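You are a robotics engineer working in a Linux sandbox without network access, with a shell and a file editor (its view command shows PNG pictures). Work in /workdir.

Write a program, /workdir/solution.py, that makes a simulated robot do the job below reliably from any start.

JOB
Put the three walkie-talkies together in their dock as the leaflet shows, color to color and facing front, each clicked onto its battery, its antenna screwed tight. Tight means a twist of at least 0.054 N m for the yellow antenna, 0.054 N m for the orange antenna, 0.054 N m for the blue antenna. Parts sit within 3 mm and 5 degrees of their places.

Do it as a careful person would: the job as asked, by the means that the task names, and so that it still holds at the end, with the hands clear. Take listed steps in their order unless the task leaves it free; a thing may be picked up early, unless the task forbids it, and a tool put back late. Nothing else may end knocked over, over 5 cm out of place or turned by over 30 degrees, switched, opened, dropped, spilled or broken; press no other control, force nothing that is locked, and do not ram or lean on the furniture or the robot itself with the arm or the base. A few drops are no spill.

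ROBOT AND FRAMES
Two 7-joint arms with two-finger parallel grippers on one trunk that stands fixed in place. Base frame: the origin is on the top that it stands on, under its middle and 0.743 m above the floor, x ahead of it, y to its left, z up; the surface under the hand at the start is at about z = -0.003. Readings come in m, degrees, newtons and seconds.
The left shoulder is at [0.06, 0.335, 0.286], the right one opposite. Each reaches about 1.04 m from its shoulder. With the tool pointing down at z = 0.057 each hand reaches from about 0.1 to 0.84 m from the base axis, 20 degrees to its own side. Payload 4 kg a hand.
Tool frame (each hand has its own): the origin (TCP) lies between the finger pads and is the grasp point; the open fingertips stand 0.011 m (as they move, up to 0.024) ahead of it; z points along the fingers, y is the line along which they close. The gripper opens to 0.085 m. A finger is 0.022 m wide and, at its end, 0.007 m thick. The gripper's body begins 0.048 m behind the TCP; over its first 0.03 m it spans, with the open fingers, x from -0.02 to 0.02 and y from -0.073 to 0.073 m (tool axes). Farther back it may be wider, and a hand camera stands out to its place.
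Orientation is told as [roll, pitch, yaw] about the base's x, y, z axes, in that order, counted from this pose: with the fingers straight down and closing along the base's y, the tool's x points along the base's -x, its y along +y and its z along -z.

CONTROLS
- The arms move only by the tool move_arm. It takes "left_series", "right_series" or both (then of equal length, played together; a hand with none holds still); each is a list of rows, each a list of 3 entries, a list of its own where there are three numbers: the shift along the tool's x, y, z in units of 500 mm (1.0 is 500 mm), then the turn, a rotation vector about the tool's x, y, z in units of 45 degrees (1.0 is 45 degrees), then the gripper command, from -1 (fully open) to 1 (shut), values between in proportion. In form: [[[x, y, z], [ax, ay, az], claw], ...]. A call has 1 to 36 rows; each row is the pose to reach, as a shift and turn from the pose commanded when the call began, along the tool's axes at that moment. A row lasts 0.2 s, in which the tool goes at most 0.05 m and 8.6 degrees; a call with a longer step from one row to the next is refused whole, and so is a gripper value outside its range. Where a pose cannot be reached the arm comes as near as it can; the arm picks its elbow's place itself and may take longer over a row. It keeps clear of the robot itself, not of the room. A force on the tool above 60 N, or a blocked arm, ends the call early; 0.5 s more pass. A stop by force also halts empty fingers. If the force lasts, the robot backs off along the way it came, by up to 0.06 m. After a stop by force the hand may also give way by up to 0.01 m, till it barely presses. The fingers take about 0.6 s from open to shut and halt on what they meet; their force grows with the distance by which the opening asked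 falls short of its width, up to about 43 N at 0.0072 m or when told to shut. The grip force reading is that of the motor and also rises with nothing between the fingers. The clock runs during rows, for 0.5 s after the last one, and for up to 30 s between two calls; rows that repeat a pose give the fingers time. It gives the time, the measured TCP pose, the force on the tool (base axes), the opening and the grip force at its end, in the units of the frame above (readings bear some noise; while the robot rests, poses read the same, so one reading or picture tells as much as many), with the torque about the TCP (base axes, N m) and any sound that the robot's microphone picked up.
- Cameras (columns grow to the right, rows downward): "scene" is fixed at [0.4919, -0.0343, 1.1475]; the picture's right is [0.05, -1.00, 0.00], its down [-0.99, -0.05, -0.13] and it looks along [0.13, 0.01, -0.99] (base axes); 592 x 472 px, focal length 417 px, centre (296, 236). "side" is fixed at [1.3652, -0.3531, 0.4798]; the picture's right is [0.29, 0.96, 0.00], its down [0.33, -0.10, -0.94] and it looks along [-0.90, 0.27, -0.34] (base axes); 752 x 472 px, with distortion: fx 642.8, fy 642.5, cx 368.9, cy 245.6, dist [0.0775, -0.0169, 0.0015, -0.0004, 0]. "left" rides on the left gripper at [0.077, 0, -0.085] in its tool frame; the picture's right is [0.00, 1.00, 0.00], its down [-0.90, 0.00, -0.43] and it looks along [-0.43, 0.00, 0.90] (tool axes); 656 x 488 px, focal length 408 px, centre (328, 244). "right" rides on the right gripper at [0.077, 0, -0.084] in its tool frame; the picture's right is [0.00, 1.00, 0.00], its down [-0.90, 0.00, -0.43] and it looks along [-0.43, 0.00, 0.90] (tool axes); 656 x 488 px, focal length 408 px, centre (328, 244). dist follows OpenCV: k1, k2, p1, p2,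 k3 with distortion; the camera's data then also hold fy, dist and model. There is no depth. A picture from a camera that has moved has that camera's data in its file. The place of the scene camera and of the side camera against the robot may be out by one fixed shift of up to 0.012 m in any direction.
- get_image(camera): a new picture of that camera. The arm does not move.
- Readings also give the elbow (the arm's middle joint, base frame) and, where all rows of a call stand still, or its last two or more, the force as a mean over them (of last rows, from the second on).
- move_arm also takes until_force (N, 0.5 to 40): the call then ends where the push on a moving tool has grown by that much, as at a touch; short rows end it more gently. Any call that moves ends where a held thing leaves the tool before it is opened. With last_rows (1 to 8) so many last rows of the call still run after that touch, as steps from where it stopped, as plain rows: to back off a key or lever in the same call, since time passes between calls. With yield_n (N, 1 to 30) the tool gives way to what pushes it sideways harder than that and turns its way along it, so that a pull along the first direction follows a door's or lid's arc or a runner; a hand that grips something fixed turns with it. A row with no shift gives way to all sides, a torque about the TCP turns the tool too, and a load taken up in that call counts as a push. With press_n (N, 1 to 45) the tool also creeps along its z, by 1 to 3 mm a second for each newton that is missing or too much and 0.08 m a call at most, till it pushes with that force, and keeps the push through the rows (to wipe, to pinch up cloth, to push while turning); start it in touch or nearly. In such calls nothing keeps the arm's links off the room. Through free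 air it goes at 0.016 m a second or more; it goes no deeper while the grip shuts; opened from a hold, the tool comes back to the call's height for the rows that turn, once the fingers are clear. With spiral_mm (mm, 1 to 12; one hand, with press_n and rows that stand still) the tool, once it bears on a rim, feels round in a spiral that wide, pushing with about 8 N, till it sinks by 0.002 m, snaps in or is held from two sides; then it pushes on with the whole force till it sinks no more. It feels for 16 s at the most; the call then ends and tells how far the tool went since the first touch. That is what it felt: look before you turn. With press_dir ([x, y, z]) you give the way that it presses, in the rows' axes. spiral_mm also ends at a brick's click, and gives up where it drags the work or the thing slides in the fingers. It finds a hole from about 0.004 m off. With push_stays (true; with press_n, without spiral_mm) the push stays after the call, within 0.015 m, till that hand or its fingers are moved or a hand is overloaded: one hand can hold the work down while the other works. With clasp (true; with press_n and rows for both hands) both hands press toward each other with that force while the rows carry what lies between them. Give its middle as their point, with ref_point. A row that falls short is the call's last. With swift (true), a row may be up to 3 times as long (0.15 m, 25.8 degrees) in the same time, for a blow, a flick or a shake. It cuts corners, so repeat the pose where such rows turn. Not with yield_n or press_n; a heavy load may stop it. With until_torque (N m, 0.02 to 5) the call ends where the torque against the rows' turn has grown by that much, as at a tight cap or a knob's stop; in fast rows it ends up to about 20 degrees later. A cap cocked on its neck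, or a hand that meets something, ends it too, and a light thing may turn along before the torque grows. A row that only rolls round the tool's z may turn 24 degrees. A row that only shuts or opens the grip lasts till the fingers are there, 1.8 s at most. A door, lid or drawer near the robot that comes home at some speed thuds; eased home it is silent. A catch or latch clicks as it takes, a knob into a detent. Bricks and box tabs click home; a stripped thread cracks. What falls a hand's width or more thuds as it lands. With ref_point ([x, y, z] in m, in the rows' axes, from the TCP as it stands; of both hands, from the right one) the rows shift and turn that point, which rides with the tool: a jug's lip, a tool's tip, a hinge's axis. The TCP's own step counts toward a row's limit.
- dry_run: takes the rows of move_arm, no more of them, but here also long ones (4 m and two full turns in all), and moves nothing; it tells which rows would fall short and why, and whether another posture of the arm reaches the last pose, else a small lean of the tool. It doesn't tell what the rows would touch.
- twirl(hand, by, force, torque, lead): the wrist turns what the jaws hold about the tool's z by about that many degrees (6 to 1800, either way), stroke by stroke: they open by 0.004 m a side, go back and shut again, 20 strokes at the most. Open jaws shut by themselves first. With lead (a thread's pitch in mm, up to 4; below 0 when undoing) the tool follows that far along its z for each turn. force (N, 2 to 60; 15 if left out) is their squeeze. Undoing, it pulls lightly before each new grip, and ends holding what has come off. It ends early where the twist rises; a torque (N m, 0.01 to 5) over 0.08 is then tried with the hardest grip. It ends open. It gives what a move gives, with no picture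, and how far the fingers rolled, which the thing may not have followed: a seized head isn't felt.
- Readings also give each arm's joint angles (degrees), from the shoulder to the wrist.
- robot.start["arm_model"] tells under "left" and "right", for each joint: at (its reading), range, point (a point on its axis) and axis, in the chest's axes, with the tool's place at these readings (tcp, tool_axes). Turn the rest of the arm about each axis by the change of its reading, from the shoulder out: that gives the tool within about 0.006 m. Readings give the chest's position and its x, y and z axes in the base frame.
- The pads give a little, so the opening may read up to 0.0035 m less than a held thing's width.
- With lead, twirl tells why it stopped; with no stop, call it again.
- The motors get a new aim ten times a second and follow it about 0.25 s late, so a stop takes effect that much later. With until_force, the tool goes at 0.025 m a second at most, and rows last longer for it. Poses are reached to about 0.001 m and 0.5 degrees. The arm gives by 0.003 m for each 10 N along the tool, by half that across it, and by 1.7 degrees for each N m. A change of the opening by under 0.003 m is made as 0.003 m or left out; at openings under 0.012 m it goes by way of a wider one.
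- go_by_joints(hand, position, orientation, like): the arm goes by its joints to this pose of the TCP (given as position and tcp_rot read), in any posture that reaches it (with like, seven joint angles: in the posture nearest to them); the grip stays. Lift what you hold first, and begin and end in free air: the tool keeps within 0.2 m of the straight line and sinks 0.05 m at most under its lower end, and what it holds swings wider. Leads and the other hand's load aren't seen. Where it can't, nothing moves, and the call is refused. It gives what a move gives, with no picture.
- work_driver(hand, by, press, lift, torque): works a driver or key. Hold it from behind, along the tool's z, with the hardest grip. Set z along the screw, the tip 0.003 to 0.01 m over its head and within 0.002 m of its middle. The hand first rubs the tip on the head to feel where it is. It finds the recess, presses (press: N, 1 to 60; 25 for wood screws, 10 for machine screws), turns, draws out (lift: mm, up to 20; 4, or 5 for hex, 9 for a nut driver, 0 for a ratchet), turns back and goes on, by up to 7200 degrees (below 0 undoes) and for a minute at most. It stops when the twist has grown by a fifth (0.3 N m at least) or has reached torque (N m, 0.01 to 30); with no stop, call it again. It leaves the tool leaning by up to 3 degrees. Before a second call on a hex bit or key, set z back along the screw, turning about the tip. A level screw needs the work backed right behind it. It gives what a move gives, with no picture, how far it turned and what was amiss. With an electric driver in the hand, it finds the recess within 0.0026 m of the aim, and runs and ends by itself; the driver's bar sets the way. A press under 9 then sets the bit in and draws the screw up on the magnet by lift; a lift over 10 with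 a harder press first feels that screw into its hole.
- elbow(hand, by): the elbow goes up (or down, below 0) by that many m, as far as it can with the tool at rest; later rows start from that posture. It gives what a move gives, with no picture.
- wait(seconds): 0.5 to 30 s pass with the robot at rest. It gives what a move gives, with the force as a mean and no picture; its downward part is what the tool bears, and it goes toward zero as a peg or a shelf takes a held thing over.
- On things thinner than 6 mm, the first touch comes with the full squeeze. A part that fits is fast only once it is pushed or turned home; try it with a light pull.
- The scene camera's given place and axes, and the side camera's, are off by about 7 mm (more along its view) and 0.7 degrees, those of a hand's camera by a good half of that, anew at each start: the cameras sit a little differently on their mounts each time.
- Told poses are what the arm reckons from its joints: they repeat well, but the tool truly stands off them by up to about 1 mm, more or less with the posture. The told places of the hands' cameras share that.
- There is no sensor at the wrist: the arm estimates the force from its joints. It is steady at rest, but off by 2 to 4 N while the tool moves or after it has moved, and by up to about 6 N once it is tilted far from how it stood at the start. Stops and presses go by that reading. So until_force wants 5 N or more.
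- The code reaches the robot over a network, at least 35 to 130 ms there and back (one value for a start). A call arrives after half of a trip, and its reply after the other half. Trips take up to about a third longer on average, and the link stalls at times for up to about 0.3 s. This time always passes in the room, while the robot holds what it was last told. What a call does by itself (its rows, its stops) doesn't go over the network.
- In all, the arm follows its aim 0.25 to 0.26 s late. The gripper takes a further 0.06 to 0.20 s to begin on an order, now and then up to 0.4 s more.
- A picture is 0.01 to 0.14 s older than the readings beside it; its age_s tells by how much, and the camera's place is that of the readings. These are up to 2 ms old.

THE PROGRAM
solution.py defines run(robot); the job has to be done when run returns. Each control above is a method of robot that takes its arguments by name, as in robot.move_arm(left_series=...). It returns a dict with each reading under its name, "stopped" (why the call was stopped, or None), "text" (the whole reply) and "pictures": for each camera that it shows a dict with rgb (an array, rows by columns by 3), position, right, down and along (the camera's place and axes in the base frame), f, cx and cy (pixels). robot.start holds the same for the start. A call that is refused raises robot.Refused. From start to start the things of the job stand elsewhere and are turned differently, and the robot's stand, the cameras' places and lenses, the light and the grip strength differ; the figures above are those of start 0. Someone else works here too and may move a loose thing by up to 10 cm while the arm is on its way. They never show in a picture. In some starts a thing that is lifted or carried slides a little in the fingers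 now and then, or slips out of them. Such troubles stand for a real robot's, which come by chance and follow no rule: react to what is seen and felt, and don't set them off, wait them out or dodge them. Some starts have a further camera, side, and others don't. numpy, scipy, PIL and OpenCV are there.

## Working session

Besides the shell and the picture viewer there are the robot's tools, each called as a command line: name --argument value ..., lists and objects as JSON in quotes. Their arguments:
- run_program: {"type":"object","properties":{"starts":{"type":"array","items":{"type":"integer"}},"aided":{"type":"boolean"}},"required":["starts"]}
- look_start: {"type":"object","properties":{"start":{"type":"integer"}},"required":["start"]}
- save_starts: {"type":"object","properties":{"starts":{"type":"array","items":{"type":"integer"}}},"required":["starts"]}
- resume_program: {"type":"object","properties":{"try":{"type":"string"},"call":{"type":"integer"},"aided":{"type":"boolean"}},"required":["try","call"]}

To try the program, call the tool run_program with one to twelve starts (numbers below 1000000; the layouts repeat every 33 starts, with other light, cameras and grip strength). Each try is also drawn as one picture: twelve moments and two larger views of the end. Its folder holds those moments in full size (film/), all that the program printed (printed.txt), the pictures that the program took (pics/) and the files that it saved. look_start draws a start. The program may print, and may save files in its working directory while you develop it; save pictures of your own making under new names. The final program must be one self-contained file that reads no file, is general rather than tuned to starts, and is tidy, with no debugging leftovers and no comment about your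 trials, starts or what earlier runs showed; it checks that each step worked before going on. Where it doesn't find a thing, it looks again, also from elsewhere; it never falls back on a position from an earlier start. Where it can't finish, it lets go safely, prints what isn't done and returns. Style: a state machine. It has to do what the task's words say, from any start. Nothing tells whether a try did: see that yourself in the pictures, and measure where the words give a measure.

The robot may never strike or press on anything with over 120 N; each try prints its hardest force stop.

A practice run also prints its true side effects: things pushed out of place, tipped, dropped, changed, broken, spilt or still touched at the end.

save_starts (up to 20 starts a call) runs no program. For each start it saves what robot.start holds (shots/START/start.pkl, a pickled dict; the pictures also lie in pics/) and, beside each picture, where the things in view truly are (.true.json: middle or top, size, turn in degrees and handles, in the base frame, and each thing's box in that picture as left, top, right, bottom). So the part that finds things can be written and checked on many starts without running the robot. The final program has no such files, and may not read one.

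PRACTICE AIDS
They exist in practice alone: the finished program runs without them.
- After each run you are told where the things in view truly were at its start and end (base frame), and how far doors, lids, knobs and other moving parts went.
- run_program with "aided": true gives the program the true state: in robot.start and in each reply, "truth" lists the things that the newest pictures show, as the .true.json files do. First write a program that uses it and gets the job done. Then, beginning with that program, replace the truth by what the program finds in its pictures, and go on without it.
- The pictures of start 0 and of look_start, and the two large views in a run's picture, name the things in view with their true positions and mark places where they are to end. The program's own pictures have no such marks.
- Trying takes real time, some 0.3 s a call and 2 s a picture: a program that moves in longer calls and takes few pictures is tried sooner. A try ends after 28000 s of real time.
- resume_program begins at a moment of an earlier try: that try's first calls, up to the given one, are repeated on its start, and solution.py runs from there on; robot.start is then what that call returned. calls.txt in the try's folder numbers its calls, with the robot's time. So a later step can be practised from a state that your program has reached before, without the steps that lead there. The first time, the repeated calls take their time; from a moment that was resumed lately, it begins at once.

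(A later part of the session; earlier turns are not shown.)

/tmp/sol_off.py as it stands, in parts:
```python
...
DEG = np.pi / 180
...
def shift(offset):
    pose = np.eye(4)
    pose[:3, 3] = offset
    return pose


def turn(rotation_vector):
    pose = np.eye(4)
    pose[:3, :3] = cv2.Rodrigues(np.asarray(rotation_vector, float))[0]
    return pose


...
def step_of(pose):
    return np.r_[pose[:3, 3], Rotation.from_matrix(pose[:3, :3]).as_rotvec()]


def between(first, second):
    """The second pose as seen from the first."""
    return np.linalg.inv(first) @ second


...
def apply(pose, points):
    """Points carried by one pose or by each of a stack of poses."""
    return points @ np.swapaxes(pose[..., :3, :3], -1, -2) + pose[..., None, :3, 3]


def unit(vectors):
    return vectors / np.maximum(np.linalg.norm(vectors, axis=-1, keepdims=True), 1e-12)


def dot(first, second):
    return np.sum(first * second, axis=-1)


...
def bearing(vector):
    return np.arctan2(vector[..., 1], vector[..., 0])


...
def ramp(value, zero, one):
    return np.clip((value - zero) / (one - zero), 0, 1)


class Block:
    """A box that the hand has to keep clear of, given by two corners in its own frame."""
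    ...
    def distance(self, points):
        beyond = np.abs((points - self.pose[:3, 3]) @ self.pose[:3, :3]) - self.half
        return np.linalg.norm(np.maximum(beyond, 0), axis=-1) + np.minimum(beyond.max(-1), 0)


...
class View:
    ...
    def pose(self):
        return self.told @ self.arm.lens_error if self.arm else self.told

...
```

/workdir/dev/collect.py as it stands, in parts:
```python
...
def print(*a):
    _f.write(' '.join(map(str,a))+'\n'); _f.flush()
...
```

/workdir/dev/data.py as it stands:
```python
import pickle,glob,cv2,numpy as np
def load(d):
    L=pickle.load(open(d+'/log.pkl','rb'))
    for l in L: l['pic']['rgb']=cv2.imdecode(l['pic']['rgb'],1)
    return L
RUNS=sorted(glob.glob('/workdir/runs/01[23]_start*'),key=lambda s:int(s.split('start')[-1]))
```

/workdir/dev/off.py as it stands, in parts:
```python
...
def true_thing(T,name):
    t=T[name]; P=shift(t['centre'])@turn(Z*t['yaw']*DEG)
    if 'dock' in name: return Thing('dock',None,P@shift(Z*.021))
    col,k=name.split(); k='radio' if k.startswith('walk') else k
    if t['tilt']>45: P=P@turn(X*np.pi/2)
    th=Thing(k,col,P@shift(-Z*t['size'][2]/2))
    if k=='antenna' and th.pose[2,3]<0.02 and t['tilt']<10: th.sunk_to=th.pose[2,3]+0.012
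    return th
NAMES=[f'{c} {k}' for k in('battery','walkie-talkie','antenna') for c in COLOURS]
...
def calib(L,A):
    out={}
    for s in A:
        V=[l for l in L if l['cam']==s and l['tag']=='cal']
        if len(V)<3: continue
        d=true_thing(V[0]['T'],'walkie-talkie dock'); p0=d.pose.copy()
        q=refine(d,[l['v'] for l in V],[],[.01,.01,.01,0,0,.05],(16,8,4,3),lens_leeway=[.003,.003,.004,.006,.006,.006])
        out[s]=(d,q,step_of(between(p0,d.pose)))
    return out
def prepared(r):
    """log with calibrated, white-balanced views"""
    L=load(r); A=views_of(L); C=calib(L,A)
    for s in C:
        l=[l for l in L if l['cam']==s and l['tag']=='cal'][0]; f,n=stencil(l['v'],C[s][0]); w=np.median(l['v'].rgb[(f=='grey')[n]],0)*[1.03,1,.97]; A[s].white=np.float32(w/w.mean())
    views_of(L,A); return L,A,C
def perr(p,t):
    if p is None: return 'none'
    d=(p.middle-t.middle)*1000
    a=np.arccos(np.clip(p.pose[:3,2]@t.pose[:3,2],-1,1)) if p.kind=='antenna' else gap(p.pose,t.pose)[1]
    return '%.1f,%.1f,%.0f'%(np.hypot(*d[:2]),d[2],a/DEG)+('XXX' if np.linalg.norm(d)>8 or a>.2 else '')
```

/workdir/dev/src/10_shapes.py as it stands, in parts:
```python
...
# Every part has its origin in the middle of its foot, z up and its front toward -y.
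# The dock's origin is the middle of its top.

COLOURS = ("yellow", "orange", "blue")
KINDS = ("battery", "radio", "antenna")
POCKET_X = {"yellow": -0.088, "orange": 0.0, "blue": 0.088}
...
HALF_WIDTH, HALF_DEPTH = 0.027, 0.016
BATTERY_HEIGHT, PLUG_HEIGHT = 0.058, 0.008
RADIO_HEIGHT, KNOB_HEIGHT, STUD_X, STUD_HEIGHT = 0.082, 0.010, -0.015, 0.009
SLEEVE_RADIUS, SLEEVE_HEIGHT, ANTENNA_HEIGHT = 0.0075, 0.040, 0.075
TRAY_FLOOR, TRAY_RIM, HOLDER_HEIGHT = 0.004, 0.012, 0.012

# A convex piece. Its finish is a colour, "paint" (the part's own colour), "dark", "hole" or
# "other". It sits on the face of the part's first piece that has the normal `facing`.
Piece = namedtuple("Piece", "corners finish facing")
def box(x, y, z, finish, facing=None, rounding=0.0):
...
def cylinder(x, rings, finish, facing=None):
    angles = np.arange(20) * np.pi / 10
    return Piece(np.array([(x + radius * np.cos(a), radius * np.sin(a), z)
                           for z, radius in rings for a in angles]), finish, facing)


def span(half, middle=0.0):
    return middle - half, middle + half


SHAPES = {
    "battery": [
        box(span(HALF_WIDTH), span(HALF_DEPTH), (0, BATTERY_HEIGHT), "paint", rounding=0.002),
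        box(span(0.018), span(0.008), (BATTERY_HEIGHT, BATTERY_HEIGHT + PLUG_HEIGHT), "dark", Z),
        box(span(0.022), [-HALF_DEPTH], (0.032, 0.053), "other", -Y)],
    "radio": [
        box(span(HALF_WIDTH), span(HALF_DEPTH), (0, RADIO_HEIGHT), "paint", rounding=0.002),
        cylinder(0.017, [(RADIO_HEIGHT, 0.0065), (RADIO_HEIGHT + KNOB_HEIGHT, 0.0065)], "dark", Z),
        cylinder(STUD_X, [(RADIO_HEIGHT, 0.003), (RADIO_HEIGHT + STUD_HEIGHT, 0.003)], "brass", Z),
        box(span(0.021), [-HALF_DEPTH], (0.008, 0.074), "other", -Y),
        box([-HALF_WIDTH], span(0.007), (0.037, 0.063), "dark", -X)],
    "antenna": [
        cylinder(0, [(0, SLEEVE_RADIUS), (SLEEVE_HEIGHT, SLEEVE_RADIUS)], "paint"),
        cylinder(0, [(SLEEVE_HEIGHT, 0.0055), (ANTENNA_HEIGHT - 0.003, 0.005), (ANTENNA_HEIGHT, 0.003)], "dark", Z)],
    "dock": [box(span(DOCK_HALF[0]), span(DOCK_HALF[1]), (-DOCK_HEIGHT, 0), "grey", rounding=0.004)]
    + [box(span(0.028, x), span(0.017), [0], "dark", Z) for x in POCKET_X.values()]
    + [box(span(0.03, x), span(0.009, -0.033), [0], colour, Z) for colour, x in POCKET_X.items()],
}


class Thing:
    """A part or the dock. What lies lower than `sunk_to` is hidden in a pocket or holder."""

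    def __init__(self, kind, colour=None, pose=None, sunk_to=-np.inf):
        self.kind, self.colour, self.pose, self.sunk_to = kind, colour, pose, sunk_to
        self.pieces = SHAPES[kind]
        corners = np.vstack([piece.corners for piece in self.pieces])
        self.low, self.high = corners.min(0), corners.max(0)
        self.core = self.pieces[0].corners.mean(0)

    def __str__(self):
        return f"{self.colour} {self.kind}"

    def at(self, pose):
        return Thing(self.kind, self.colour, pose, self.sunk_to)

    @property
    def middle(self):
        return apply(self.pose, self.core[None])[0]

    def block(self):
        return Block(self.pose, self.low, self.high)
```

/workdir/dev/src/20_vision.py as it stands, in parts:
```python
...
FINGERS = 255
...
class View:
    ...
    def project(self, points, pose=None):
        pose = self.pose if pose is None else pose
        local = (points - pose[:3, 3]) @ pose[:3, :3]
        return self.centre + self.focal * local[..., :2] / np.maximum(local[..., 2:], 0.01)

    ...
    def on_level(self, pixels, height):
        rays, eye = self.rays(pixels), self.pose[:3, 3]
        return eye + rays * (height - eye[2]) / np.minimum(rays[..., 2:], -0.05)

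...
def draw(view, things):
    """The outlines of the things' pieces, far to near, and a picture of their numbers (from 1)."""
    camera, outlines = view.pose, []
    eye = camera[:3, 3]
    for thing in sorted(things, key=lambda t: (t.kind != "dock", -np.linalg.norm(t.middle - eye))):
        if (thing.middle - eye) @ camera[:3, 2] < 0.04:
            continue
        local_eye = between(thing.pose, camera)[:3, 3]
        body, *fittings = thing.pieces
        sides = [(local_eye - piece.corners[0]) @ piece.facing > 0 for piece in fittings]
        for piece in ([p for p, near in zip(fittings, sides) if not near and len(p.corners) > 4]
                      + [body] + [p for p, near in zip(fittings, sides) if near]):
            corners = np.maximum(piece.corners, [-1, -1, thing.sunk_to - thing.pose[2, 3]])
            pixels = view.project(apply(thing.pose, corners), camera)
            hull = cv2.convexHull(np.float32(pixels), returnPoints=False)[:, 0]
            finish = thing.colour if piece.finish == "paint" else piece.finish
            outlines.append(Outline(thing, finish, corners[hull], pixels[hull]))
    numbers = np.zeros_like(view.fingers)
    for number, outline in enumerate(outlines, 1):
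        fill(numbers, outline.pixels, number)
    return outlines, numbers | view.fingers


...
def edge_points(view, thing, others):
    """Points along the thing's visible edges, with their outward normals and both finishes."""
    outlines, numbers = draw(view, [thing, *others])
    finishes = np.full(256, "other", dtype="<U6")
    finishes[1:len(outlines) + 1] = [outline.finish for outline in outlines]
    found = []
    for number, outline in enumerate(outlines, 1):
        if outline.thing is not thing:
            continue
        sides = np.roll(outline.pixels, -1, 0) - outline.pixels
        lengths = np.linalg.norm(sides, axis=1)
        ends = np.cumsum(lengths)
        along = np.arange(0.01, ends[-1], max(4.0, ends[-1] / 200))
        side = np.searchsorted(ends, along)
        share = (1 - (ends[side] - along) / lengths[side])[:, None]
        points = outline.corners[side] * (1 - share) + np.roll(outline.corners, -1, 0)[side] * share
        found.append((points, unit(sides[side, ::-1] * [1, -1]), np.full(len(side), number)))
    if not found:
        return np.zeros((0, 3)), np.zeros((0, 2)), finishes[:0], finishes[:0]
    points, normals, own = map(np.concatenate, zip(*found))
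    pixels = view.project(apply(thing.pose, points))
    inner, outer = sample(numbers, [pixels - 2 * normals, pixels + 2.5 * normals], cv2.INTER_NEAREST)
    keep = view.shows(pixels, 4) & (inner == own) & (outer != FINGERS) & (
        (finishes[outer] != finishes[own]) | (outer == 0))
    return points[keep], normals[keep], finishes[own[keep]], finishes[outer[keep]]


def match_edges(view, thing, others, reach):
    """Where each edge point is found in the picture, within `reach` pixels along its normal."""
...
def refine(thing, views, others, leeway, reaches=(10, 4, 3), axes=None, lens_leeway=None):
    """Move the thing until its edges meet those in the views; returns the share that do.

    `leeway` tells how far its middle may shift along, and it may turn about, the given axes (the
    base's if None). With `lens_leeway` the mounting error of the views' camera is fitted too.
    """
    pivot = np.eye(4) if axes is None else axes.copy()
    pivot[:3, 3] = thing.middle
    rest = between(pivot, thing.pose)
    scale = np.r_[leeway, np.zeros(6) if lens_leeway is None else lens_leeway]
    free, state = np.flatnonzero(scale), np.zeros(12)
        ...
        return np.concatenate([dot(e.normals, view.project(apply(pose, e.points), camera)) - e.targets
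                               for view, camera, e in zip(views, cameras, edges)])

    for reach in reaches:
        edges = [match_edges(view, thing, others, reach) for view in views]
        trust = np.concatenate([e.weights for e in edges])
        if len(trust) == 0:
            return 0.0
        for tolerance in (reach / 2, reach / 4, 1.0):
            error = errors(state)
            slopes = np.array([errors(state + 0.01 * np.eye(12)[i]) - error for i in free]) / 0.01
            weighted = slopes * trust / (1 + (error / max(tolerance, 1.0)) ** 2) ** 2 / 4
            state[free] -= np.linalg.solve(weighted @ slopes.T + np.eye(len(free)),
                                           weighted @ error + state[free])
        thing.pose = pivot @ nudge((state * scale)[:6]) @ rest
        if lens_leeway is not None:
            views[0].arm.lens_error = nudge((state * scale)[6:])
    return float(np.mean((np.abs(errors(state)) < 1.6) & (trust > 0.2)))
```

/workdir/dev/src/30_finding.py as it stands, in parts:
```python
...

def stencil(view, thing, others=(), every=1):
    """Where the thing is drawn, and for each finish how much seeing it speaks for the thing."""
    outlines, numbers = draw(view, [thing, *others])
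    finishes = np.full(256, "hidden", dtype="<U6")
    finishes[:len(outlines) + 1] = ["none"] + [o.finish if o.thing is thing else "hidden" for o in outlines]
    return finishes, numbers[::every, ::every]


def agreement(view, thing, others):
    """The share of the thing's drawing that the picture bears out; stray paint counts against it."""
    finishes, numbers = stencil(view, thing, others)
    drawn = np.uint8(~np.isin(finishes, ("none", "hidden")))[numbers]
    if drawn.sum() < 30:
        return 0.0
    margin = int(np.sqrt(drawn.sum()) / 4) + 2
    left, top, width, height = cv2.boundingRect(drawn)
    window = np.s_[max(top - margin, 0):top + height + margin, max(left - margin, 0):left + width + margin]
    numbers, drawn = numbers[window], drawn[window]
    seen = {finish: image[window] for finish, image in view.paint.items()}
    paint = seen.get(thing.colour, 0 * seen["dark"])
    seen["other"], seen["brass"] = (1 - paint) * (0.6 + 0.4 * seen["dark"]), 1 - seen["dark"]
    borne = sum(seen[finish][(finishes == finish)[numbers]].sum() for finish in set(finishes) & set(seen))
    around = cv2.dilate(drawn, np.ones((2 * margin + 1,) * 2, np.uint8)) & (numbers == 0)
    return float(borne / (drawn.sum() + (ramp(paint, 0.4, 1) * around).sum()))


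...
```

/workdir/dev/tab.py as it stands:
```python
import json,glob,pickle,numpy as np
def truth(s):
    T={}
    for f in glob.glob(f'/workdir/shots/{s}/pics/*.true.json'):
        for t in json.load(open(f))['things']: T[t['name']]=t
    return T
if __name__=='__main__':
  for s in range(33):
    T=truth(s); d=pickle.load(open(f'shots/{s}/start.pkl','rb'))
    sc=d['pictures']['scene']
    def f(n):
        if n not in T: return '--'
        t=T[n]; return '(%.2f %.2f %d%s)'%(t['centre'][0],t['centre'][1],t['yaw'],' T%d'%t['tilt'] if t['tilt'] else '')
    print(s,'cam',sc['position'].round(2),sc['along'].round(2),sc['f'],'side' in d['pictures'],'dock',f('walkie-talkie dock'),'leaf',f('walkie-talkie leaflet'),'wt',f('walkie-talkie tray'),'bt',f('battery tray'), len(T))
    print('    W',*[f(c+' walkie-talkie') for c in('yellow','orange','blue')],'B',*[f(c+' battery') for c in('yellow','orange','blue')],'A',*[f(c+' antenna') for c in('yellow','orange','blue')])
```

View /workdir/dev/m.png

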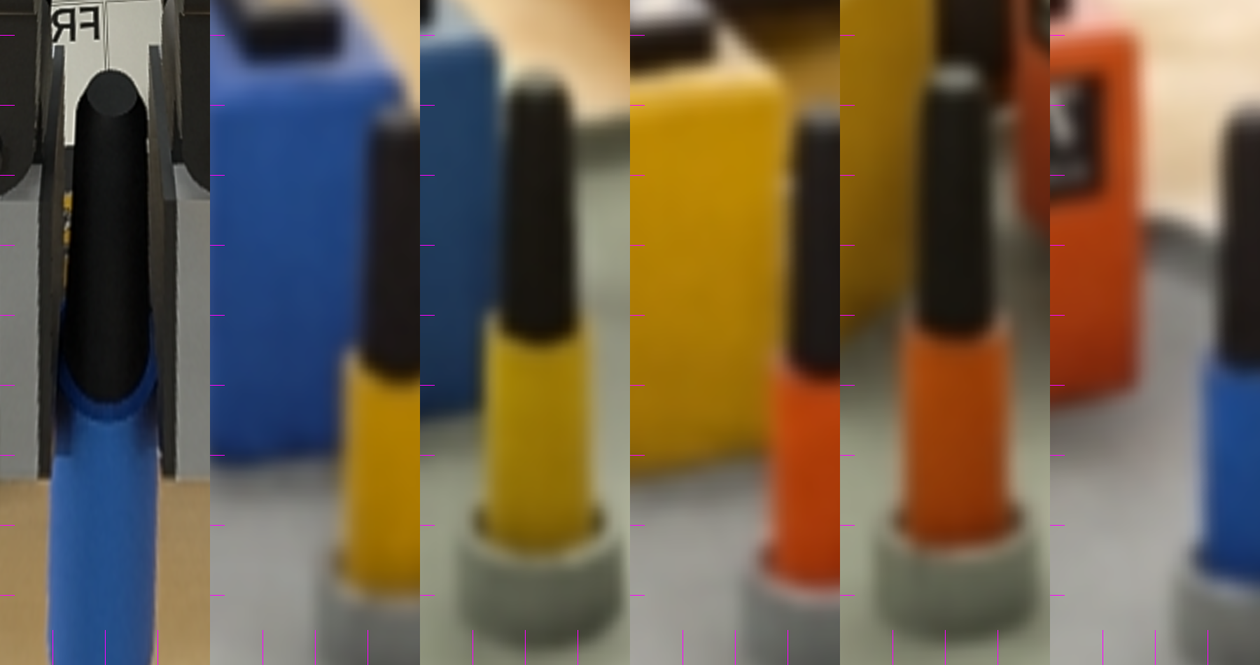

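```bash
cd /workdir && python3 - <<'EOF'
p='/workdir/dev/src/10_shapes.py'; s=open(p).read()
a=s.index('SHAPES = {'); b=s.index('    "dock": [')
s=s[:a]+'''SHAPES = {
    "battery": [
        box(span(HALF_WIDTH), span(HALF_DEPTH), (0, BATTERY_HEIGHT), "paint", rounding=0.0024),
        box(span(0.0176), span(0.0076), (BATTERY_HEIGHT, BATTERY_HEIGHT + PLUG_HEIGHT), "dark", Z),
        box(span(0.02), [-HALF_DEPTH], (0.032, 0.052), "print", -Y)],
    "radio": [
        box(span(HALF_WIDTH), span(HALF_DEPTH), (0, RADIO_HEIGHT), "paint", rounding=0.003),
        cylinder(0.017, [(RADIO_HEIGHT, 0.0065), (RADIO_HEIGHT + KNOB_HEIGHT, 0.0065)], "dark", Z),
        cylinder(STUD_X, [(RADIO_HEIGHT, 0.0028), (RADIO_HEIGHT + STUD_HEIGHT, 0.0026)], "brass", Z),
        box(span(0.021), [-HALF_DEPTH], (0.008, 0.0755), "print", -Y),
        box([-HALF_WIDTH - 0.0006], span(0.007), (0.0395, 0.0685), "dark", -X)],
    "antenna": [
        cylinder(0, [(0, 0.0075), (0.038, 0.0075), (0.04, 0.0063)], "paint"),
        cylinder(0, [(0.04, 0.0059), (0.072, 0.005), (0.075, 0.0036)], "dark", Z)],
'''+s[b:]
s=s.replace("0.082, 0.010, -0.015, 0.009","0.082, 0.009, -0.015, 0.005")
s=s.replace("SLEEVE_RADIUS, SLEEVE_HEIGHT, ANTENNA_HEIGHT = 0.0075, 0.040, 0.075\n","")
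s=s.replace('''"paint" (the part's own colour), "dark", "hole" or
# "other". It sits''','''"paint" (the part's own colour), "dark", "grey", "brass"
# or "print". It sits''')
s=s.replace("        self.core = self.pieces[0].corners.mean(0)\n","        self.body = np.ptp(self.pieces[0].corners, axis=0)\n        self.core = self.pieces[0].corners.min(0) + self.body / 2\n")
open(p,'w').write(s)
p='/workdir/dev/src/30_finding.py'; s=open(p).read()
s=s.replace('"other"','"print"')
s+='''

def common_points(first, second):
    """Points of texture that both views show, placed where their rays meet."""
    sift = cv2.SIFT_create()
    (spots, looks), (other_spots, other_looks) = (
        sift.detectAndCompute(view.grey, ~view.fingers) for view in (first, second))
    if not spots or not other_spots:
        return np.zeros((0, 3))
    matches = cv2.BFMatcher(crossCheck=True).match(looks, other_looks)
    rays = first.rays([spots[match.queryIdx].pt for match in matches])
    other_rays = second.rays([other_spots[match.trainIdx].pt for match in matches])
    baseline, across = second.pose[:3, 3] - first.pose[:3, 3], np.cross(rays, other_rays)
    depth = dot(np.cross(baseline, other_rays), across) / (dot(across, across) + 1e-9)
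    met = (np.abs(unit(across) @ baseline) < 0.003) & (depth > 0.15)
    return first.pose[:3, 3] + rays[met] * depth[met, None]


def spot_leaflet(points, level):
    """A staircase of blocks round the leaning board that the points show, or none."""
    points = points[(points[:, 2] > level + 0.02) & (points[:, 2] < level + LEAFLET_HEIGHT)]
    best, random = np.zeros(len(points), bool), np.random.default_rng(0)
    for _ in range(1500 if len(points) > 25 else 0):
        first, second, third = random.choice(points, 3, replace=False)
        normal = unit(np.cross(second - first, third - first))
        near = (np.abs((points - first) @ normal) < 0.004) & (np.linalg.norm(points - first, axis=1) < 0.4)
        if 0.3 < abs(normal[2]) < 0.6 and (near & (points[:, 2] > level + 0.1)).sum() > 10:
            best = max(best, near, key=np.sum)
    if best.sum() < 25:
        return None
    middle = points[best].mean(0)
    normal = np.linalg.svd(points[best] - middle)[2][2]
    normal *= np.sign(normal[2])
    run = normal[2] / np.hypot(*normal[:2])
    frame = shift([*middle[:2], level]) @ turn(Z * (bearing(normal) + np.pi / 2))
    frame = frame @ shift(-Y * run * (middle[2] - level))
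    left, right = np.percentile((points[best] - middle) @ frame[:3, 0], (2, 98))
    return frame, left, right, run, best.sum(), len(points)
'''
open(p,'w').write(s)
EOF
sed -i 's/^TRAY_FLOOR, TRAY_RIM/LEAFLET_WIDTH, LEAFLET_DEPTH, LEAFLET_HEIGHT = 0.42, 0.2, 0.27\n&/' dev/src/10_shapes.py
cat > /tmp/t6.py <<'EOF'
import sys,time; sys.path.insert(0,'/workdir/dev')
from off import *
for r in RUNS:
    L,A,C=prepared(r); V=[l['v'] for l in L if l['tag']=='high']
    if len(V)<2: continue
    t0=time.time(); P=np.vstack([common_points(a,b) for a,b in zip(V,V[1:])]); lev=C['right'][0].pose[2,3]-.042
    o=spot_leaflet(P,lev); t=L[-1]['T']['walkie-talkie leaflet']
    if o is None: print(r,None); continue
    F=shift(t['centre'])@turn(Z*t['yaw']*DEG); s=step_of(between(F,o[0])); 
    print(r[-2:],'y %.3f yaw %.1f'%(s[1],s[5]/DEG),'x %.3f %.3f'%(s[0]+o[1],s[0]+o[2]),'run %.2f'%o[3],o[4:],'%.1fs'%(time.time()-t0),'leaflet in dock',step_of(between(C['right'][0].pose,F))[[0,1,5]])
from tab import truth
for s in range(33):
    T=truth(s)
    if s==15: continue
    D=true_thing(T,'walkie-talkie dock').pose; t=T['walkie-talkie leaflet'];  F=shift(t['centre'])@turn(Z*t['yaw']*DEG)
    B=Block(F,-np.array(t['size'])/2,np.array(t['size'])/2); c=np.array([T[n]['centre'] for n in NAMES]); loc=apply(np.linalg.inv(D),c)
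    print(s,step_of(between(D,F))[[0,1,5]],'nearest part %.3f'%B.distance(c).min(),'dock %.3f'%B.distance(apply(D,np.array([[-.103,0,0]]))).min(),'B',loc[:3,:2].mean(0),'W',loc[3:6,:2].mean(0),'A',loc[6:,:2].mean(0))
EOF
time python3 /tmp/t6.py
```

```text
t2 y -0.100 yaw -0.5 x -0.158 0.187 run 0.58 (np.int64(378), 596) 0.3s leaflet in dock [-0.25  0.26 -0.09]
t5 y -0.097 yaw -0.4 x -0.165 0.176 run 0.57 (np.int64(109), 225) 0.2s leaflet in dock [-0.24  0.31 -0.17]
t6 y -0.101 yaw 0.1 x -0.035 0.177 run 0.59 (np.int64(183), 351) 0.3s leaflet in dock [-0.23  0.32 -0.05]
t8 y -0.104 yaw 2.2 x -0.071 0.177 run 0.57 (np.int64(231), 415) 0.2s leaflet in dock [-0.19  0.25 -0.31]
t9 y -0.094 yaw -0.3 x -0.093 0.197 run 0.56 (np.int64(31), 70) 0.1s leaflet in dock [-0.34  0.24 -0.06]
11 y -0.100 yaw 1.1 x -0.169 0.184 run 0.56 (np.int64(346), 609) 0.3s leaflet in dock [-0.22  0.24  0.04]
13 y -0.100 yaw -0.3 x -0.153 0.180 run 0.58 (np.int64(97), 187) 0.2s leaflet in dock [-0.33  0.27  0.23]
16 y -0.101 yaw 0.3 x -0.134 0.187 run 0.59 (np.int64(60), 109) 0.2s leaflet in dock [-0.31  0.3  -0.01]
24 y -0.100 yaw 0.4 x -0.094 0.168 run 0.58 (np.int64(377), 544) 0.3s leaflet in dock [-0.18  0.24  0.01]
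25 y -0.100 yaw 0.1 x -0.137 0.187 run 0.58 (np.int64(63), 113) 0.1s leaflet in dock [-0.3   0.26 -0.14]
31 y -0.095 yaw 0.5 x -0.157 0.188 run 0.55 (np.int64(71), 121) 0.1s leaflet in dock [-0.3   0.31  0.11]
32 y -0.100 yaw 0.1 x -0.188 0.186 run 0.57 (np.int64(308), 516) 0.3s leaflet in dock [-0.19  0.27  0.22]
33 y -0.099 yaw 0.3 x 0.045 0.191 run 0.58 (np.int64(117), 264) 0.3s leaflet in dock [-0.35  0.27 -0.15]
0 [-0.35  0.26 -0.14] nearest part 0.116 dock 0.148 B [-0.23 -0.05] W [ 0.24 -0.  ] A [-0.3  -0.05]
1 [-0.31  0.32  0.17] nearest part 0.213 dock 0.258 B [-0.22 -0.07] W [ 0.27 -0.07] A [-0.3  -0.08]
2 [-0.25  0.26 -0.09] nearest part 0.155 dock 0.148 B [-0.26 -0.08] W [ 0.33 -0.05] A [-0.33 -0.08]
3 [-0.29  0.29 -0.19] nearest part 0.150 dock 0.151 B [-0.24 -0.05] W [ 0.26 -0.06] A [-0.33 -0.05]
4 [-0.32  0.24 -0.16] nearest part 0.115 dock 0.115 B [-0.25 -0.06] W [ 0.31 -0.08] A [-0.34 -0.07]
5 [-0.24  0.31 -0.17] nearest part 0.192 dock 0.189 B [-0.23 -0.07] W [ 0.29 -0.08] A [-0.3  -0.06]
6 [-0.23  0.32 -0.03] nearest part 0.208 dock 0.218 B [-0.29 -0.08] W [ 0.24 -0.04] A [-0.37 -0.06]
7 [-0.21  0.23  0.14] nearest part 0.087 dock 0.146 B [-0.29 -0.06] W [ 0.27 -0.07] A [-0.37 -0.06]
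8 [-0.2   0.25 -0.3 ] nearest part 0.136 dock 0.112 B [-0.21 -0.07] W [ 0.29 -0.07] A [-0.29 -0.07]
9 [-0.34  0.24 -0.05] nearest part 0.118 dock 0.135 B [-0.24 -0.07] W [ 0.24 -0.07] A [-0.32 -0.07]
10 [-0.32  0.23 -0.1 ] nearest part 0.100 dock 0.118 B [-0.26 -0.05] W [ 0.31 -0.05] A [-0.33 -0.05]
11 [-0.23  0.23  0.05] nearest part 0.090 dock 0.142 B [-0.24 -0.04] W [ 0.29 -0.03] A [-0.31 -0.05]
12 [-0.27  0.21 -0.03] nearest part 0.086 dock 0.106 B [-0.28 -0.07] W [ 0.26 -0.05] A [-0.36 -0.06]
13 [-0.33  0.27  0.23] nearest part 0.127 dock 0.221 B [-0.3  -0.05] W [ 0.3  -0.05] A [-0.38 -0.05]
14 [-0.24  0.32 -0.3 ] nearest part 0.188 dock 0.165 B [-0.28 -0.04] W [ 0.31 -0.05] A [-0.35 -0.07]
16 [-0.31  0.3  -0.02] nearest part 0.180 dock 0.199 B [-0.3  -0.07] W [ 0.26 -0.06] A [-0.37 -0.06]
17 [-0.28  0.3   0.  ] nearest part 0.169 dock 0.200 B [-0.28 -0.06] W [ 0.3  -0.04] A [-0.34 -0.06]
18 [-0.26  0.26 -0.28] nearest part 0.144 dock 0.114 B [-0.29 -0.07] W [ 0.28 -0.05] A [-0.36 -0.06]
19 [-0.37  0.2   0.09] nearest part 0.099 dock 0.131 B [-0.25 -0.08] W [ 0.33 -0.02] A [-0.32 -0.08]
20 [-0.26  0.29  0.02] nearest part 0.156 dock 0.200 B [-0.28 -0.05] W [ 0.29 -0.05] A [-0.36 -0.05]
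21 [-0.29  0.27 -0.23] nearest part 0.142 dock 0.132 B [-0.3  -0.05] W [ 0.28 -0.07] A [-0.38 -0.07]
22 [-0.32  0.24 -0.26] nearest part 0.112 dock 0.107 B [-0.26 -0.08] W [ 0.32 -0.07] A [-0.34 -0.06]
23 [-0.2   0.34  0.05] nearest part 0.210 dock 0.247 B [-0.2  -0.05] W [ 0.27 -0.05] A [-0.28 -0.06]
24 [-0.18  0.24  0.  ] nearest part 0.105 dock 0.142 B [-0.24 -0.05] W [ 0.33 -0.03] A [-0.32 -0.05]
25 [-0.3   0.26 -0.14] nearest part 0.123 dock 0.134 B [-0.28 -0.05] W [ 0.29 -0.01] A [-0.35 -0.07]
26 [-0.36  0.26  0.17] nearest part 0.140 dock 0.201 B [-0.22 -0.06] W [ 0.26 -0.07] A [-0.3  -0.06]
27 [-0.34  0.28  0.16] nearest part 0.159 dock 0.215 B [-0.29 -0.07] W [ 0.29 -0.05] A [-0.37 -0.07]
28 [-0.36  0.23  0.03] nearest part 0.104 dock 0.143 B [-0.27 -0.06] W [ 0.29 -0.05] A [-0.36 -0.06]
29 [-0.26  0.26  0.07] nearest part 0.142 dock 0.173 B [-0.28 -0.08] W [ 0.28 -0.05] A [-0.36 -0.07]
30 [-0.25  0.22 -0.14] nearest part 0.098 dock 0.097 B [-0.23 -0.07] W [ 0.32 -0.08] A [-0.31 -0.07]
31 [-0.29  0.31  0.1 ] nearest part 0.168 dock 0.231 B [-0.29 -0.06] W [ 0.26 -0.06] A [-0.37 -0.05]
32 [-0.19  0.27  0.23] nearest part 0.104 dock 0.189 B [-0.28 -0.04] W [0.33 0.  ] A [-0.34 -0.06]
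real	0m17.719s
user	0m19.584s
sys	0m0.655s
```

```bash
cd /workdir && python3 - <<'EOF'
p='/workdir/dev/src/20_vision.py'; s=open(p).read()
s=s.replace('''"""Move the thing until its edges meet those in the views; returns the share that do.
''','''"""Move the thing until its edges meet those in the views.
''')
s=s.replace("""            return 0.0
        for tolerance""","""            return
        for tolerance""")
s=s.replace("    return float(np.mean((np.abs(errors(state)) < 1.6) & (trust > 0.2)))\n","")
s=s.replace('''np.full(256, "other", dtype="<U6")''','''np.full(256, "none", dtype="<U6")''')
s=s.replace('''key=lambda t: (t.kind != "dock", -np''','''key=lambda t: (t.kind in KINDS, -np''')
s+='''

def stencil(view, thing, others=()):
    """A picture of numbers and each number's finish; what is not of the thing is "hidden"."""
    outlines, numbers = draw(view, [thing, *others])
    finishes = np.full(256, "hidden", dtype="<U6")
    finishes[:len(outlines) + 1] = ["none"] + [o.finish if o.thing is thing else "hidden" for o in outlines]
    return finishes, numbers


def share_in_view(view, thing, others):
    corners = apply(thing.pose, np.vstack([piece.corners for piece in thing.pieces]))
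    pixels = view.project(np.maximum(corners, [-9, -9, thing.sunk_to]))
    finishes, numbers = stencil(view, thing, others)
    drawn = np.bincount(numbers.ravel(), minlength=256)[~np.isin(finishes, ("none", "hidden"))]
    return drawn.sum() / max(cv2.contourArea(cv2.convexHull(np.float32(pixels))), 1)


def agreement(view, thing, others):
    """The share of the thing's drawing that the picture bears out, less the stray paint round it."""
    finishes, numbers = stencil(view, thing, others)
    drawn = np.uint8(~np.isin(finishes, ("none", "hidden")))[numbers]
    if drawn.sum() < 30:
        return 0.0
    rim = int(np.sqrt(drawn.sum()) / 4) + 2
    left, top, width, height = cv2.boundingRect(drawn)
    window = np.s_[max(top - rim, 0):top + height + rim, max(left - rim, 0):left + width + rim]
    numbers, drawn = numbers[window], drawn[window]
    seen = {finish: image[window] for finish, image in view.paint.items()}
    paint = seen.get(thing.colour, 0 * seen["dark"])
    seen["print"], seen["brass"] = (1 - paint) * (0.6 + 0.4 * seen["dark"]), 1 - seen["dark"]
    borne = sum(seen[finish][(finishes == finish)[numbers]].sum() for finish in set(finishes) & set(seen))
    around = cv2.dilate(drawn, np.ones((2 * rim + 1,) * 2, np.uint8)) & (numbers == 0)
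    return float(borne / (drawn.sum() + (ramp(paint, 0.4, 1) * around).sum()))


def grade(view, thing, others):
    """How well the thing's edges and areas match the picture, from 0 to 1."""
    edges = match_edges(view, thing, others, 3)
    errors = dot(edges.normals, view.project(apply(thing.pose, edges.points))) - edges.targets
    tolerance = max(1.6, 0.0007 * view.focal / np.linalg.norm(thing.middle - view.pose[:3, 3]))
    met = np.sum((np.abs(errors) < tolerance) & (edges.weights > 0.2)) / max(len(errors), 1)
    return (met + 2 * agreement(view, thing, others)) / 3
'''
open(p,'w').write(s)

p='/workdir/dev/src/10_shapes.py'; s=open(p).read()
s=s.replace('''for colour, x in POCKET_X.items()],
}''','''for colour, x in POCKET_X.items()],
    "leaflet": [Piece(np.array([(x, y, z) for x in span(LEAFLET_HALF) for y, z in (
        (0, 0), (LEAFLET_DEPTH, 0), (LEAFLET_RUN * LEAFLET_HEIGHT, LEAFLET_HEIGHT))]), "print", None)],
}''')
s=s.replace("LEAFLET_WIDTH, LEAFLET_DEPTH, LEAFLET_HEIGHT = 0.42, 0.2, 0.27","LEAFLET_HALF, LEAFLET_DEPTH, LEAFLET_HEIGHT, LEAFLET_RUN = 0.215, 0.2, 0.27, 0.577")
s=s.replace("# The dock's origin is the middle of its top.","# The dock's origin is the middle of its top, the leaflet's the middle of its front edge.")
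s=s.replace('''"""A part or the dock. What''','''"""A part, the dock or the leaflet. What''')
s=s.replace('''        self.pieces = SHAPES[kind]
''','''        self.key, self.pieces, self.votes = (kind, colour), SHAPES[kind], np.zeros(4)
''')
open(p,'w').write(s)

p='/workdir/dev/src/30_finding.py'; s=open(p).read()
a=s.index("def stencil"); b=s.index("def common_points"); c=s.index("def spot_leaflet")
s=s[:a]+s[b:c]+'''def spot_leaflet(points, level):
    """The leaning board that the points show, and how far it may be off sideways; or None."""
    points = points[(points[:, 2] > level + 0.02) & (points[:, 2] < level + LEAFLET_HEIGHT)]
    best, random = np.zeros(len(points), bool), np.random.default_rng(0)
    for _ in range(1500 if len(points) > 20 else 0):
        first, second, third = random.choice(points, 3, replace=False)
        normal, offsets = unit(np.cross(second - first, third - first)), points - first
        near = (np.abs(offsets @ normal) < 0.004) & (np.linalg.norm(offsets, axis=1) < 0.4)
        if 0.4 < abs(normal[2]) < 0.6 and np.sum(near & (points[:, 2] > level + 0.1)) > 6:
            best = max(best, near, key=np.sum)
    if best.sum() < 20:
        return None, np.inf
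    middle = points[best].mean(0)
    normal = np.linalg.svd(points[best] - middle, full_matrices=False)[2][2]
    frame = shift([*middle[:2], level]) @ turn(Z * (bearing(normal * normal[2]) + np.pi / 2))
    left, right = np.percentile((points[best] - middle) @ frame[:3, 0], (2, 98))
    pose = frame @ shift([(left + right) / 2, LEAFLET_RUN * (level - middle[2]), 0])
    return Thing("leaflet", pose=pose), abs(LEAFLET_HALF - 0.02 - (right - left) / 2)


FACES = (0 * X, X * np.pi / 2, -X * np.pi / 2, Y * np.pi / 2, -Y * np.pi / 2)
PAINT_AREA = {"battery": (5e-4, 9e-3), "radio": (5e-4, 12e-3), "antenna": (5e-5, 2e-3)}
AT_REST = np.array([0.01, 0.01, 0.0015, 0.002, 0.002, 0.3])
ASKEW = np.array([0.01, 0.01, 0.01, 0.2, 0.2, 0.3])
GOOD_FIT = 0.68


def resting(part, face, yaw, place, level):
    """The part's pose when it rests on the level, tipped onto a face, its middle over the place."""
    pose = turn(Z * yaw) @ turn(face) @ shift(-part.core)
    return shift([*place[:2], level + np.abs(pose[2, :3]) @ part.body / 2]) @ pose


def largest_patch(view, colour, done):
    """The largest patch of a colour outside the mask `done`, as a mask."""
    mask = np.uint8((view.paint[colour] > 0.7) & ~done)
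    mask = cv2.morphologyEx(mask, cv2.MORPH_OPEN, np.ones((3, 3), np.uint8))
    mask = cv2.morphologyEx(mask, cv2.MORPH_CLOSE, np.ones((7, 7), np.uint8))
    count, labels, stats, _ = cv2.connectedComponentsWithStats(mask)
    return labels == (1 + stats[1:, cv2.CC_STAT_AREA].argmax() if count > 1 else -1)


def guesses(view, part, place, level):
    """The five ways of resting near the place whose drawings suit the picture best."""
    every, play = int(np.ceil(view.focal / np.linalg.norm(place - view.pose[:3, 3]) / 500)), 12
    evidence = np.dstack([view.paint[part.colour], view.paint["dark"]])[::every, ::every] * 2 - 1
    evidence[view.fingers[::every, ::every] > 0] = 0
    evidence = np.pad(evidence, ((play, play), (play, play), (0, 0)))
    worth = {part.colour: (1, 0), "dark": (0, 0.7), "print": (-0.4, 0.4)}

    def slide(guess):
        finishes, numbers = stencil(view, guess)
        numbers = numbers[::every, ::every] % FINGERS
        left, top, width, height = cv2.boundingRect(numbers)
        if width == 0:
            return -np.inf
        pattern = np.float32([worth.get(finish, (0, 0)) for finish in finishes[:numbers.max() + 1]])
        _, score, _, spot = cv2.minMaxLoc(cv2.matchTemplate(
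            evidence[top:top + height + 2 * play, left:left + width + 2 * play],
            pattern[numbers[top:top + height, left:left + width]], cv2.TM_CCORR))
        pixel = view.project(guess.middle) + (np.array(spot) - play) * every
        guess.pose = shift(view.on_level(pixel, guess.middle[2]) - guess.middle) @ guess.pose
        return score

    ways = [part.at(resting(part, face, yaw * DEG, place, level)) for yaw in range(0, 360, 20)
            for face in (FACES[1:2] if part.kind == "antenna" else FACES)]
    if part.kind == "antenna":
        ways += [Thing(*part.key, shift([*place[:2], level]), level + sunk) for sunk in (0, HOLDER_HEIGHT)]
    return sorted(ways, key=slide)[-5:]


def settle(view, part, others):
    """Fit a resting part to the view, letting it lie askew only if that is much better."""
    refine(part, [view], others, AT_REST)
    mark = grade(view, part, others)
    if 0.5 < mark < 0.78:
        askew = part.at(part.pose)
        refine(askew, [view], others, ASKEW, (10, 6, 4, 3))
        if grade(view, askew, others) > mark + 0.1:
            part.pose, mark = askew.pose, grade(view, askew, others) - 0.05
    return mark


def spot_parts(view, colour, level, known):
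    """The parts of a colour that the view shows besides the known things."""
    known, done = list(known), np.zeros(view.fingers.shape, bool)
    for _ in range(6):
        done |= cv2.dilate(draw(view, known)[1], np.ones((7, 7), np.uint8)) > 0
        patch = largest_patch(view, colour, done)
        if patch.sum() < 50:
            return
        place = view.on_level(np.argwhere(patch).mean(0)[::-1], level + 0.03)
        distance = np.linalg.norm(place - view.pose[:3, 3])
        area = patch.sum() * (distance / view.focal) ** 2
        fits = [(settle(view, guess, known), guess)
                for kind, (least, most) in PAINT_AREA.items() if least < area < most and distance < 0.6
                for guess in guesses(view, Thing(kind, colour), place, level)
                if agreement(view, guess, known) > 0.45]
        mark, part = max(fits, key=lambda fit: fit[0], default=(0, None))
        if mark > GOOD_FIT and share_in_view(view, part, known) > 0.7:
            known.append(part)
            yield part
        else:
            done |= patch


def weigh_sides(view, part, others):
    """Count the view's vote on which way round the part is, and turn it the winning way."""
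    poses = [part.pose @ shift(part.core) @ turn(axis * np.pi) @ shift(-part.core)
             for axis in (0 * X, X, Y, Z)]
    votes = part.votes + [grade(view, part.at(pose), others) for pose in poses]
    part.pose, part.votes = poses[votes.argmax()], votes[np.arange(4) ^ votes.argmax()]
'''
open(p,'w').write(s)
p='/workdir/dev/off.py'; s=open(p).read()
s=s.replace("out[s]=(d,q,","out[s]=(d,np.mean([grade(l['v'],d,[]) for l in V]),")
s+='''
def true_leaflet(T):
    t=T['walkie-talkie leaflet']; return Thing('leaflet',None,shift(t['centre'])@turn(Z*t['yaw']*DEG)@shift([0,-.1,-.1325]))
'''
open(p,'w').write(s)
EOF
cat > /tmp/t2.py <<'EOF'
import sys,time; sys.path.insert(0,'/workdir/dev')
from off import *
M=[]
for r in RUNS:
    L,A,C=prepared(r)
    for i,l in enumerate(L):
        if l['tag'] not in sys.argv[1:]: continue
        v=l['v']; T=l['T']; d=true_thing(T,'walkie-talkie dock'); out=[]; t0=time.time(); K=[d,true_leaflet(T)]; P=[true_thing(T,n) for n in NAMES]
        for c in COLOURS: K+=list(spot_parts(v,c,d.pose[2,3]-.038,K))
        dt=time.time()-t0
        for t in P:
            F=[p for p in K if p.key==t.key]; sh=share_in_view(v,t,[o for o in P if o is not t])
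            if not F and sh>.75: O=[o for o in P if o is not t]; out.append('MISSED %s share %.2f mark %.2f'%(t,sh,settle(v,t.at(t.pose),O)))
            for p in F:
                O=[o for o in K if o is not p]; q=settle(v,p,O); m=1
                if p.kind!='antenna': weigh_sides(v,p,O); m=p.votes[0]-p.votes[1:].max()
                e=perr(p,t); M.append((p.kind+('' if t.pose[2,2]>.9 else ' lying'),q,m,*(p.middle-t.middle)*1000))
                if 'XXX' in e and (m>.01 or np.linalg.norm(p.middle-t.middle)>.008): out.append('WRONG %s %.2f margin %.3f %s'%(p,q,m,e))
        if out or dt>4: print(r[-2:],i,l['tag'],'%.0fs'%dt,*out)
for k in sorted(set(m[0] for m in M)):
    a=np.array([m[1:] for m in M if m[0]==k]); print(k,len(a),'mark',np.percentile(a[:,0],(0,5,50)),'margin',np.percentile(a[:,1],(5,25,50,75)),'xy',np.percentile(np.hypot(a[:,2],a[:,3]),(50,95)),'z',np.percentile(a[:,4],(5,50,95)))
EOF
export OMP_NUM_THREADS=1; python3 /tmp/t2.py tray high > /tmp/o1 & time python3 /tmp/t2.py near; wait; cat /tmp/o1
```

```text
t2 12 near 1s WRONG orange battery 0.88 margin 0.012 1.1,-1.6,180XXX
t2 22 near 1s MISSED yellow radio share 0.76 mark 0.61
t9 10 near 1s WRONG blue battery 0.90 margin 0.011 1.4,-1.3,179XXX
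t9 21 near 1s WRONG blue radio 0.85 margin 0.014 2.8,-3.6,179XXX
11 12 near 1s WRONG yellow battery 0.92 margin 0.027 1.0,0.5,180XXX
11 20 near 1s WRONG yellow radio 0.87 margin 0.013 0.7,0.7,180XXX
12 19 near 1s WRONG orange battery 0.87 margin 0.098 533.3,-13.3,164XXX MISSED orange radio share 0.86 mark 0.86
13 20 near 2s WRONG blue radio 0.95 margin 0.061 329.6,-0.1,156XXX
16 10 near 1s WRONG yellow battery 0.90 margin 0.023 0.5,0.8,180XXX
16 20 near 1s WRONG yellow radio 0.83 margin 0.011 2.6,0.8,180XXX
31 20 near 1s WRONG yellow radio 0.88 margin 0.016 0.8,0.9,180XXX
33 11 near 1s WRONG yellow battery 0.84 margin 0.015 1.0,-0.7,180XXX
antenna 84 mark [0.78 0.83 0.86] margin [1. 1. 1. 1.] xy [0.86 2.11] z [-0.96 -0.44  0.58]
battery 80 mark [0.78 0.83 0.9 ] margin [0.   0.01 0.03 0.06] xy [0.8  1.82] z [-1.82 -0.03  1.45]
radio 43 mark [0.72 0.79 0.88] margin [0.01 0.02 0.04 0.06] xy [0.84 1.69] z [-1.24  0.    1.31]
radio lying 27 mark [0.79 0.79 0.88] margin [0.02 0.04 0.07 0.08] xy [0.83 1.51] z [-1.07  0.3   1.5 ]
t2 2 high 1s WRONG orange battery 0.85 margin 0.068 0.9,-0.6,180XXX MISSED yellow radio share 1.00 mark 0.77 MISSED orange radio share 1.04 mark 0.81 MISSED blue radio share 1.03 mark 0.86
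t2 3 high 1s MISSED yellow radio share 1.01 mark 0.74 MISSED blue radio share 0.78 mark 0.87
t2 4 high 1s WRONG orange battery 0.86 margin 0.021 1.5,-0.5,180XXX
t5 2 high 0s MISSED yellow battery share 1.05 mark 0.79 MISSED blue battery share 0.99 mark 0.82 MISSED yellow radio share 1.00 mark 0.91 MISSED blue radio share 0.80 mark 0.92 MISSED yellow antenna share 1.09 mark 0.77 MISSED orange antenna share 1.10 mark 0.79 MISSED blue antenna share 1.07 mark 0.78
t5 3 high 0s MISSED yellow battery share 1.05 mark 0.78 MISSED blue battery share 0.96 mark 0.78 MISSED yellow antenna share 1.12 mark 0.76 MISSED orange antenna share 1.09 mark 0.77
t5 9 tray 1s WRONG yellow battery 0.89 margin 0.012 0.3,-0.6,179XXX WRONG orange battery 0.86 margin 0.030 0.6,-1.1,180XXX
t5 18 tray 1s WRONG yellow radio 0.81 margin 0.022 1.7,-1.1,180XXX
t6 2 high 2s MISSED yellow radio share 1.04 mark 0.60 MISSED orange radio share 1.05 mark 0.81 MISSED blue radio share 1.05 mark 0.93
t6 3 high 1s MISSED blue battery share 1.03 mark 0.86 MISSED yellow radio share 1.06 mark 0.64 MISSED orange radio share 1.04 mark 0.81 MISSED blue radio share 1.04 mark 0.91
t6 4 high 1s MISSED blue battery share 1.04 mark 0.83 MISSED yellow radio share 1.03 mark 0.61 MISSED blue radio share 1.05 mark 0.90 MISSED yellow antenna share 1.06 mark 0.80
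t8 2 high 1s WRONG yellow battery 0.86 margin 0.037 2.5,-0.2,180XXX WRONG orange battery 0.88 margin 0.068 2.8,0.1,180XXX MISSED yellow radio share 1.04 mark 0.83 MISSED orange radio share 1.04 mark 0.89 MISSED blue radio share 0.98 mark 0.90
t8 3 high 1s MISSED yellow radio share 1.04 mark 0.86
t8 9 tray 1s WRONG orange battery 0.89 margin 0.019 0.5,0.0,180XXX
t9 2 high 0s MISSED yellow battery share 1.05 mark 0.78 MISSED blue battery share 0.94 mark 0.83 MISSED yellow radio share 1.04 mark 0.91 MISSED blue antenna share 1.07 mark 0.85
t9 3 high 0s MISSED yellow battery share 1.05 mark 0.79 MISSED blue battery share 0.90 mark 0.77 MISSED yellow antenna share 1.11 mark 0.81 MISSED orange antenna share 1.09 mark 0.80
t9 9 tray 1s WRONG orange battery 0.87 margin 0.011 0.2,-0.7,180XXX
11 2 high 1s MISSED yellow radio share 1.05 mark 0.81 MISSED orange radio share 1.03 mark 0.81 MISSED blue radio share 1.02 mark 0.90
11 3 high 1s WRONG yellow battery 0.88 margin 0.054 1.3,-0.1,180XXX MISSED yellow radio share 1.04 mark 0.83 MISSED orange radio share 0.90 mark 0.88 MISSED blue radio share 1.03 mark 0.93
11 4 high 1s WRONG orange battery 0.84 margin 0.016 0.8,-0.2,180XXX
11 10 tray 1s WRONG yellow battery 0.87 margin 0.019 0.9,-0.6,180XXX
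13 2 high 0s MISSED yellow battery share 1.05 mark 0.86 MISSED blue battery share 1.04 mark 0.84 MISSED yellow radio share 0.91 mark 0.87 MISSED blue radio share 1.02 mark 0.85 MISSED blue antenna share 1.06 mark 0.81
13 3 high 0s MISSED yellow battery share 1.05 mark 0.87 MISSED blue battery share 1.05 mark 0.83 MISSED yellow antenna share 1.09 mark 0.77 MISSED orange antenna share 1.10 mark 0.79 MISSED blue antenna share 1.10 mark 0.78
13 18 tray 1s WRONG yellow radio 0.79 margin 0.022 0.7,-0.7,180XXX WRONG orange radio 0.80 margin 0.023 0.2,-0.1,180XXX
16 2 high 0s MISSED yellow battery share 0.98 mark 0.85 MISSED orange battery share 1.05 mark 0.81 MISSED blue battery share 1.03 mark 0.84 MISSED yellow radio share 1.03 mark 0.89 MISSED blue radio share 0.89 mark 0.93 MISSED yellow antenna share 0.97 mark 0.81
16 3 high 0s MISSED yellow battery share 1.06 mark 0.86 MISSED blue battery share 1.01 mark 0.83 MISSED yellow antenna share 1.07 mark 0.73 MISSED orange antenna share 1.10 mark 0.76 MISSED blue antenna share 1.08 mark 0.77
16 9 tray 1s WRONG orange battery 0.88 margin 0.031 0.3,-0.4,180XXX
16 18 tray 1s WRONG yellow radio 0.77 margin 0.039 2.7,-0.8,180XXX
24 2 high 2s WRONG orange battery 0.87 margin 0.033 0.5,-0.3,180XXX MISSED yellow radio share 1.02 mark 0.65 MISSED orange radio share 1.04 mark 0.78 MISSED blue radio share 0.97 mark 0.95
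24 3 high 2s WRONG orange battery 0.88 margin 0.019 0.5,-0.2,180XXX MISSED yellow radio share 1.02 mark 0.70
24 4 high 1s WRONG orange battery 0.85 margin 0.076 0.6,-0.1,180XXX
25 2 high 0s MISSED yellow battery share 0.87 mark 0.84 MISSED blue battery share 1.05 mark 0.86 MISSED yellow radio share 1.02 mark 0.89 MISSED orange radio share 0.98 mark 0.87 MISSED blue radio share 0.95 mark 0.88 MISSED blue antenna share 1.07 mark 0.82
25 3 high 0s MISSED yellow battery share 1.06 mark 0.80 MISSED blue battery share 1.05 mark 0.84 MISSED yellow antenna share 1.10 mark 0.78 MISSED orange antenna share 1.09 mark 0.80 MISSED blue antenna share 1.10 mark 0.83
31 2 high 0s MISSED yellow battery share 0.92 mark 0.85 MISSED yellow radio share 1.03 mark 0.88 MISSED blue antenna share 1.06 mark 0.80
31 3 high 0s MISSED yellow battery share 1.05 mark 0.80 MISSED blue battery share 1.04 mark 0.81 MISSED yellow antenna share 1.10 mark 0.76 MISSED orange antenna share 1.10 mark 0.75
31 9 tray 1s WRONG orange battery 0.87 margin 0.026 1.6,-0.1,179XXX
32 2 high 1s MISSED orange radio share 1.04 mark 0.87 MISSED blue radio share 1.03 mark 0.82
32 3 high 1s MISSED yellow radio share 0.77 mark 0.83 MISSED orange radio share 1.03 mark 0.88
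33 2 high 1s MISSED yellow radio share 1.04 mark 0.69 MISSED orange radio share 1.04 mark 0.80 MISSED blue radio share 1.04 mark 0.87
33 3 high 1s MISSED yellow radio share 1.05 mark 0.72 MISSED orange radio share 1.04 mark 0.85 MISSED blue radio share 0.93 mark 0.88
33 4 high 1s WRONG yellow battery 0.79 margin 0.011 1.8,-0.2,180XXX MISSED yellow radio share 1.05 mark 0.70 MISSED orange radio share 1.04 mark 0.87 MISSED blue radio share 1.02 mark 0.85
33 10 tray 1s WRONG orange battery 0.88 margin 0.055 1.0,-0.4,180XXX
antenna 83 mark [0.72 0.75 0.81] margin [1. 1. 1. 1.] xy [1.17 2.68] z [-0.54 -0.45  0.54]
battery 96 mark [0.68 0.79 0.87] margin [0.   0.01 0.03 0.06] xy [0.95 2.38] z [-0.67 -0.25  0.09]
radio 24 mark [0.77 0.79 0.86] margin [0.01 0.02 0.03 0.06] xy [0.97 2.65] z [-0.8  -0.18  0.37]
radio lying 15 mark [0.71 0.79 0.93] margin [0.02 0.04 0.06 0.08] xy [0.57 1.81] z [-0.89 -0.15  0.35]
real	1m44.020s
user	3m0.408s
sys	0m1.069s
```

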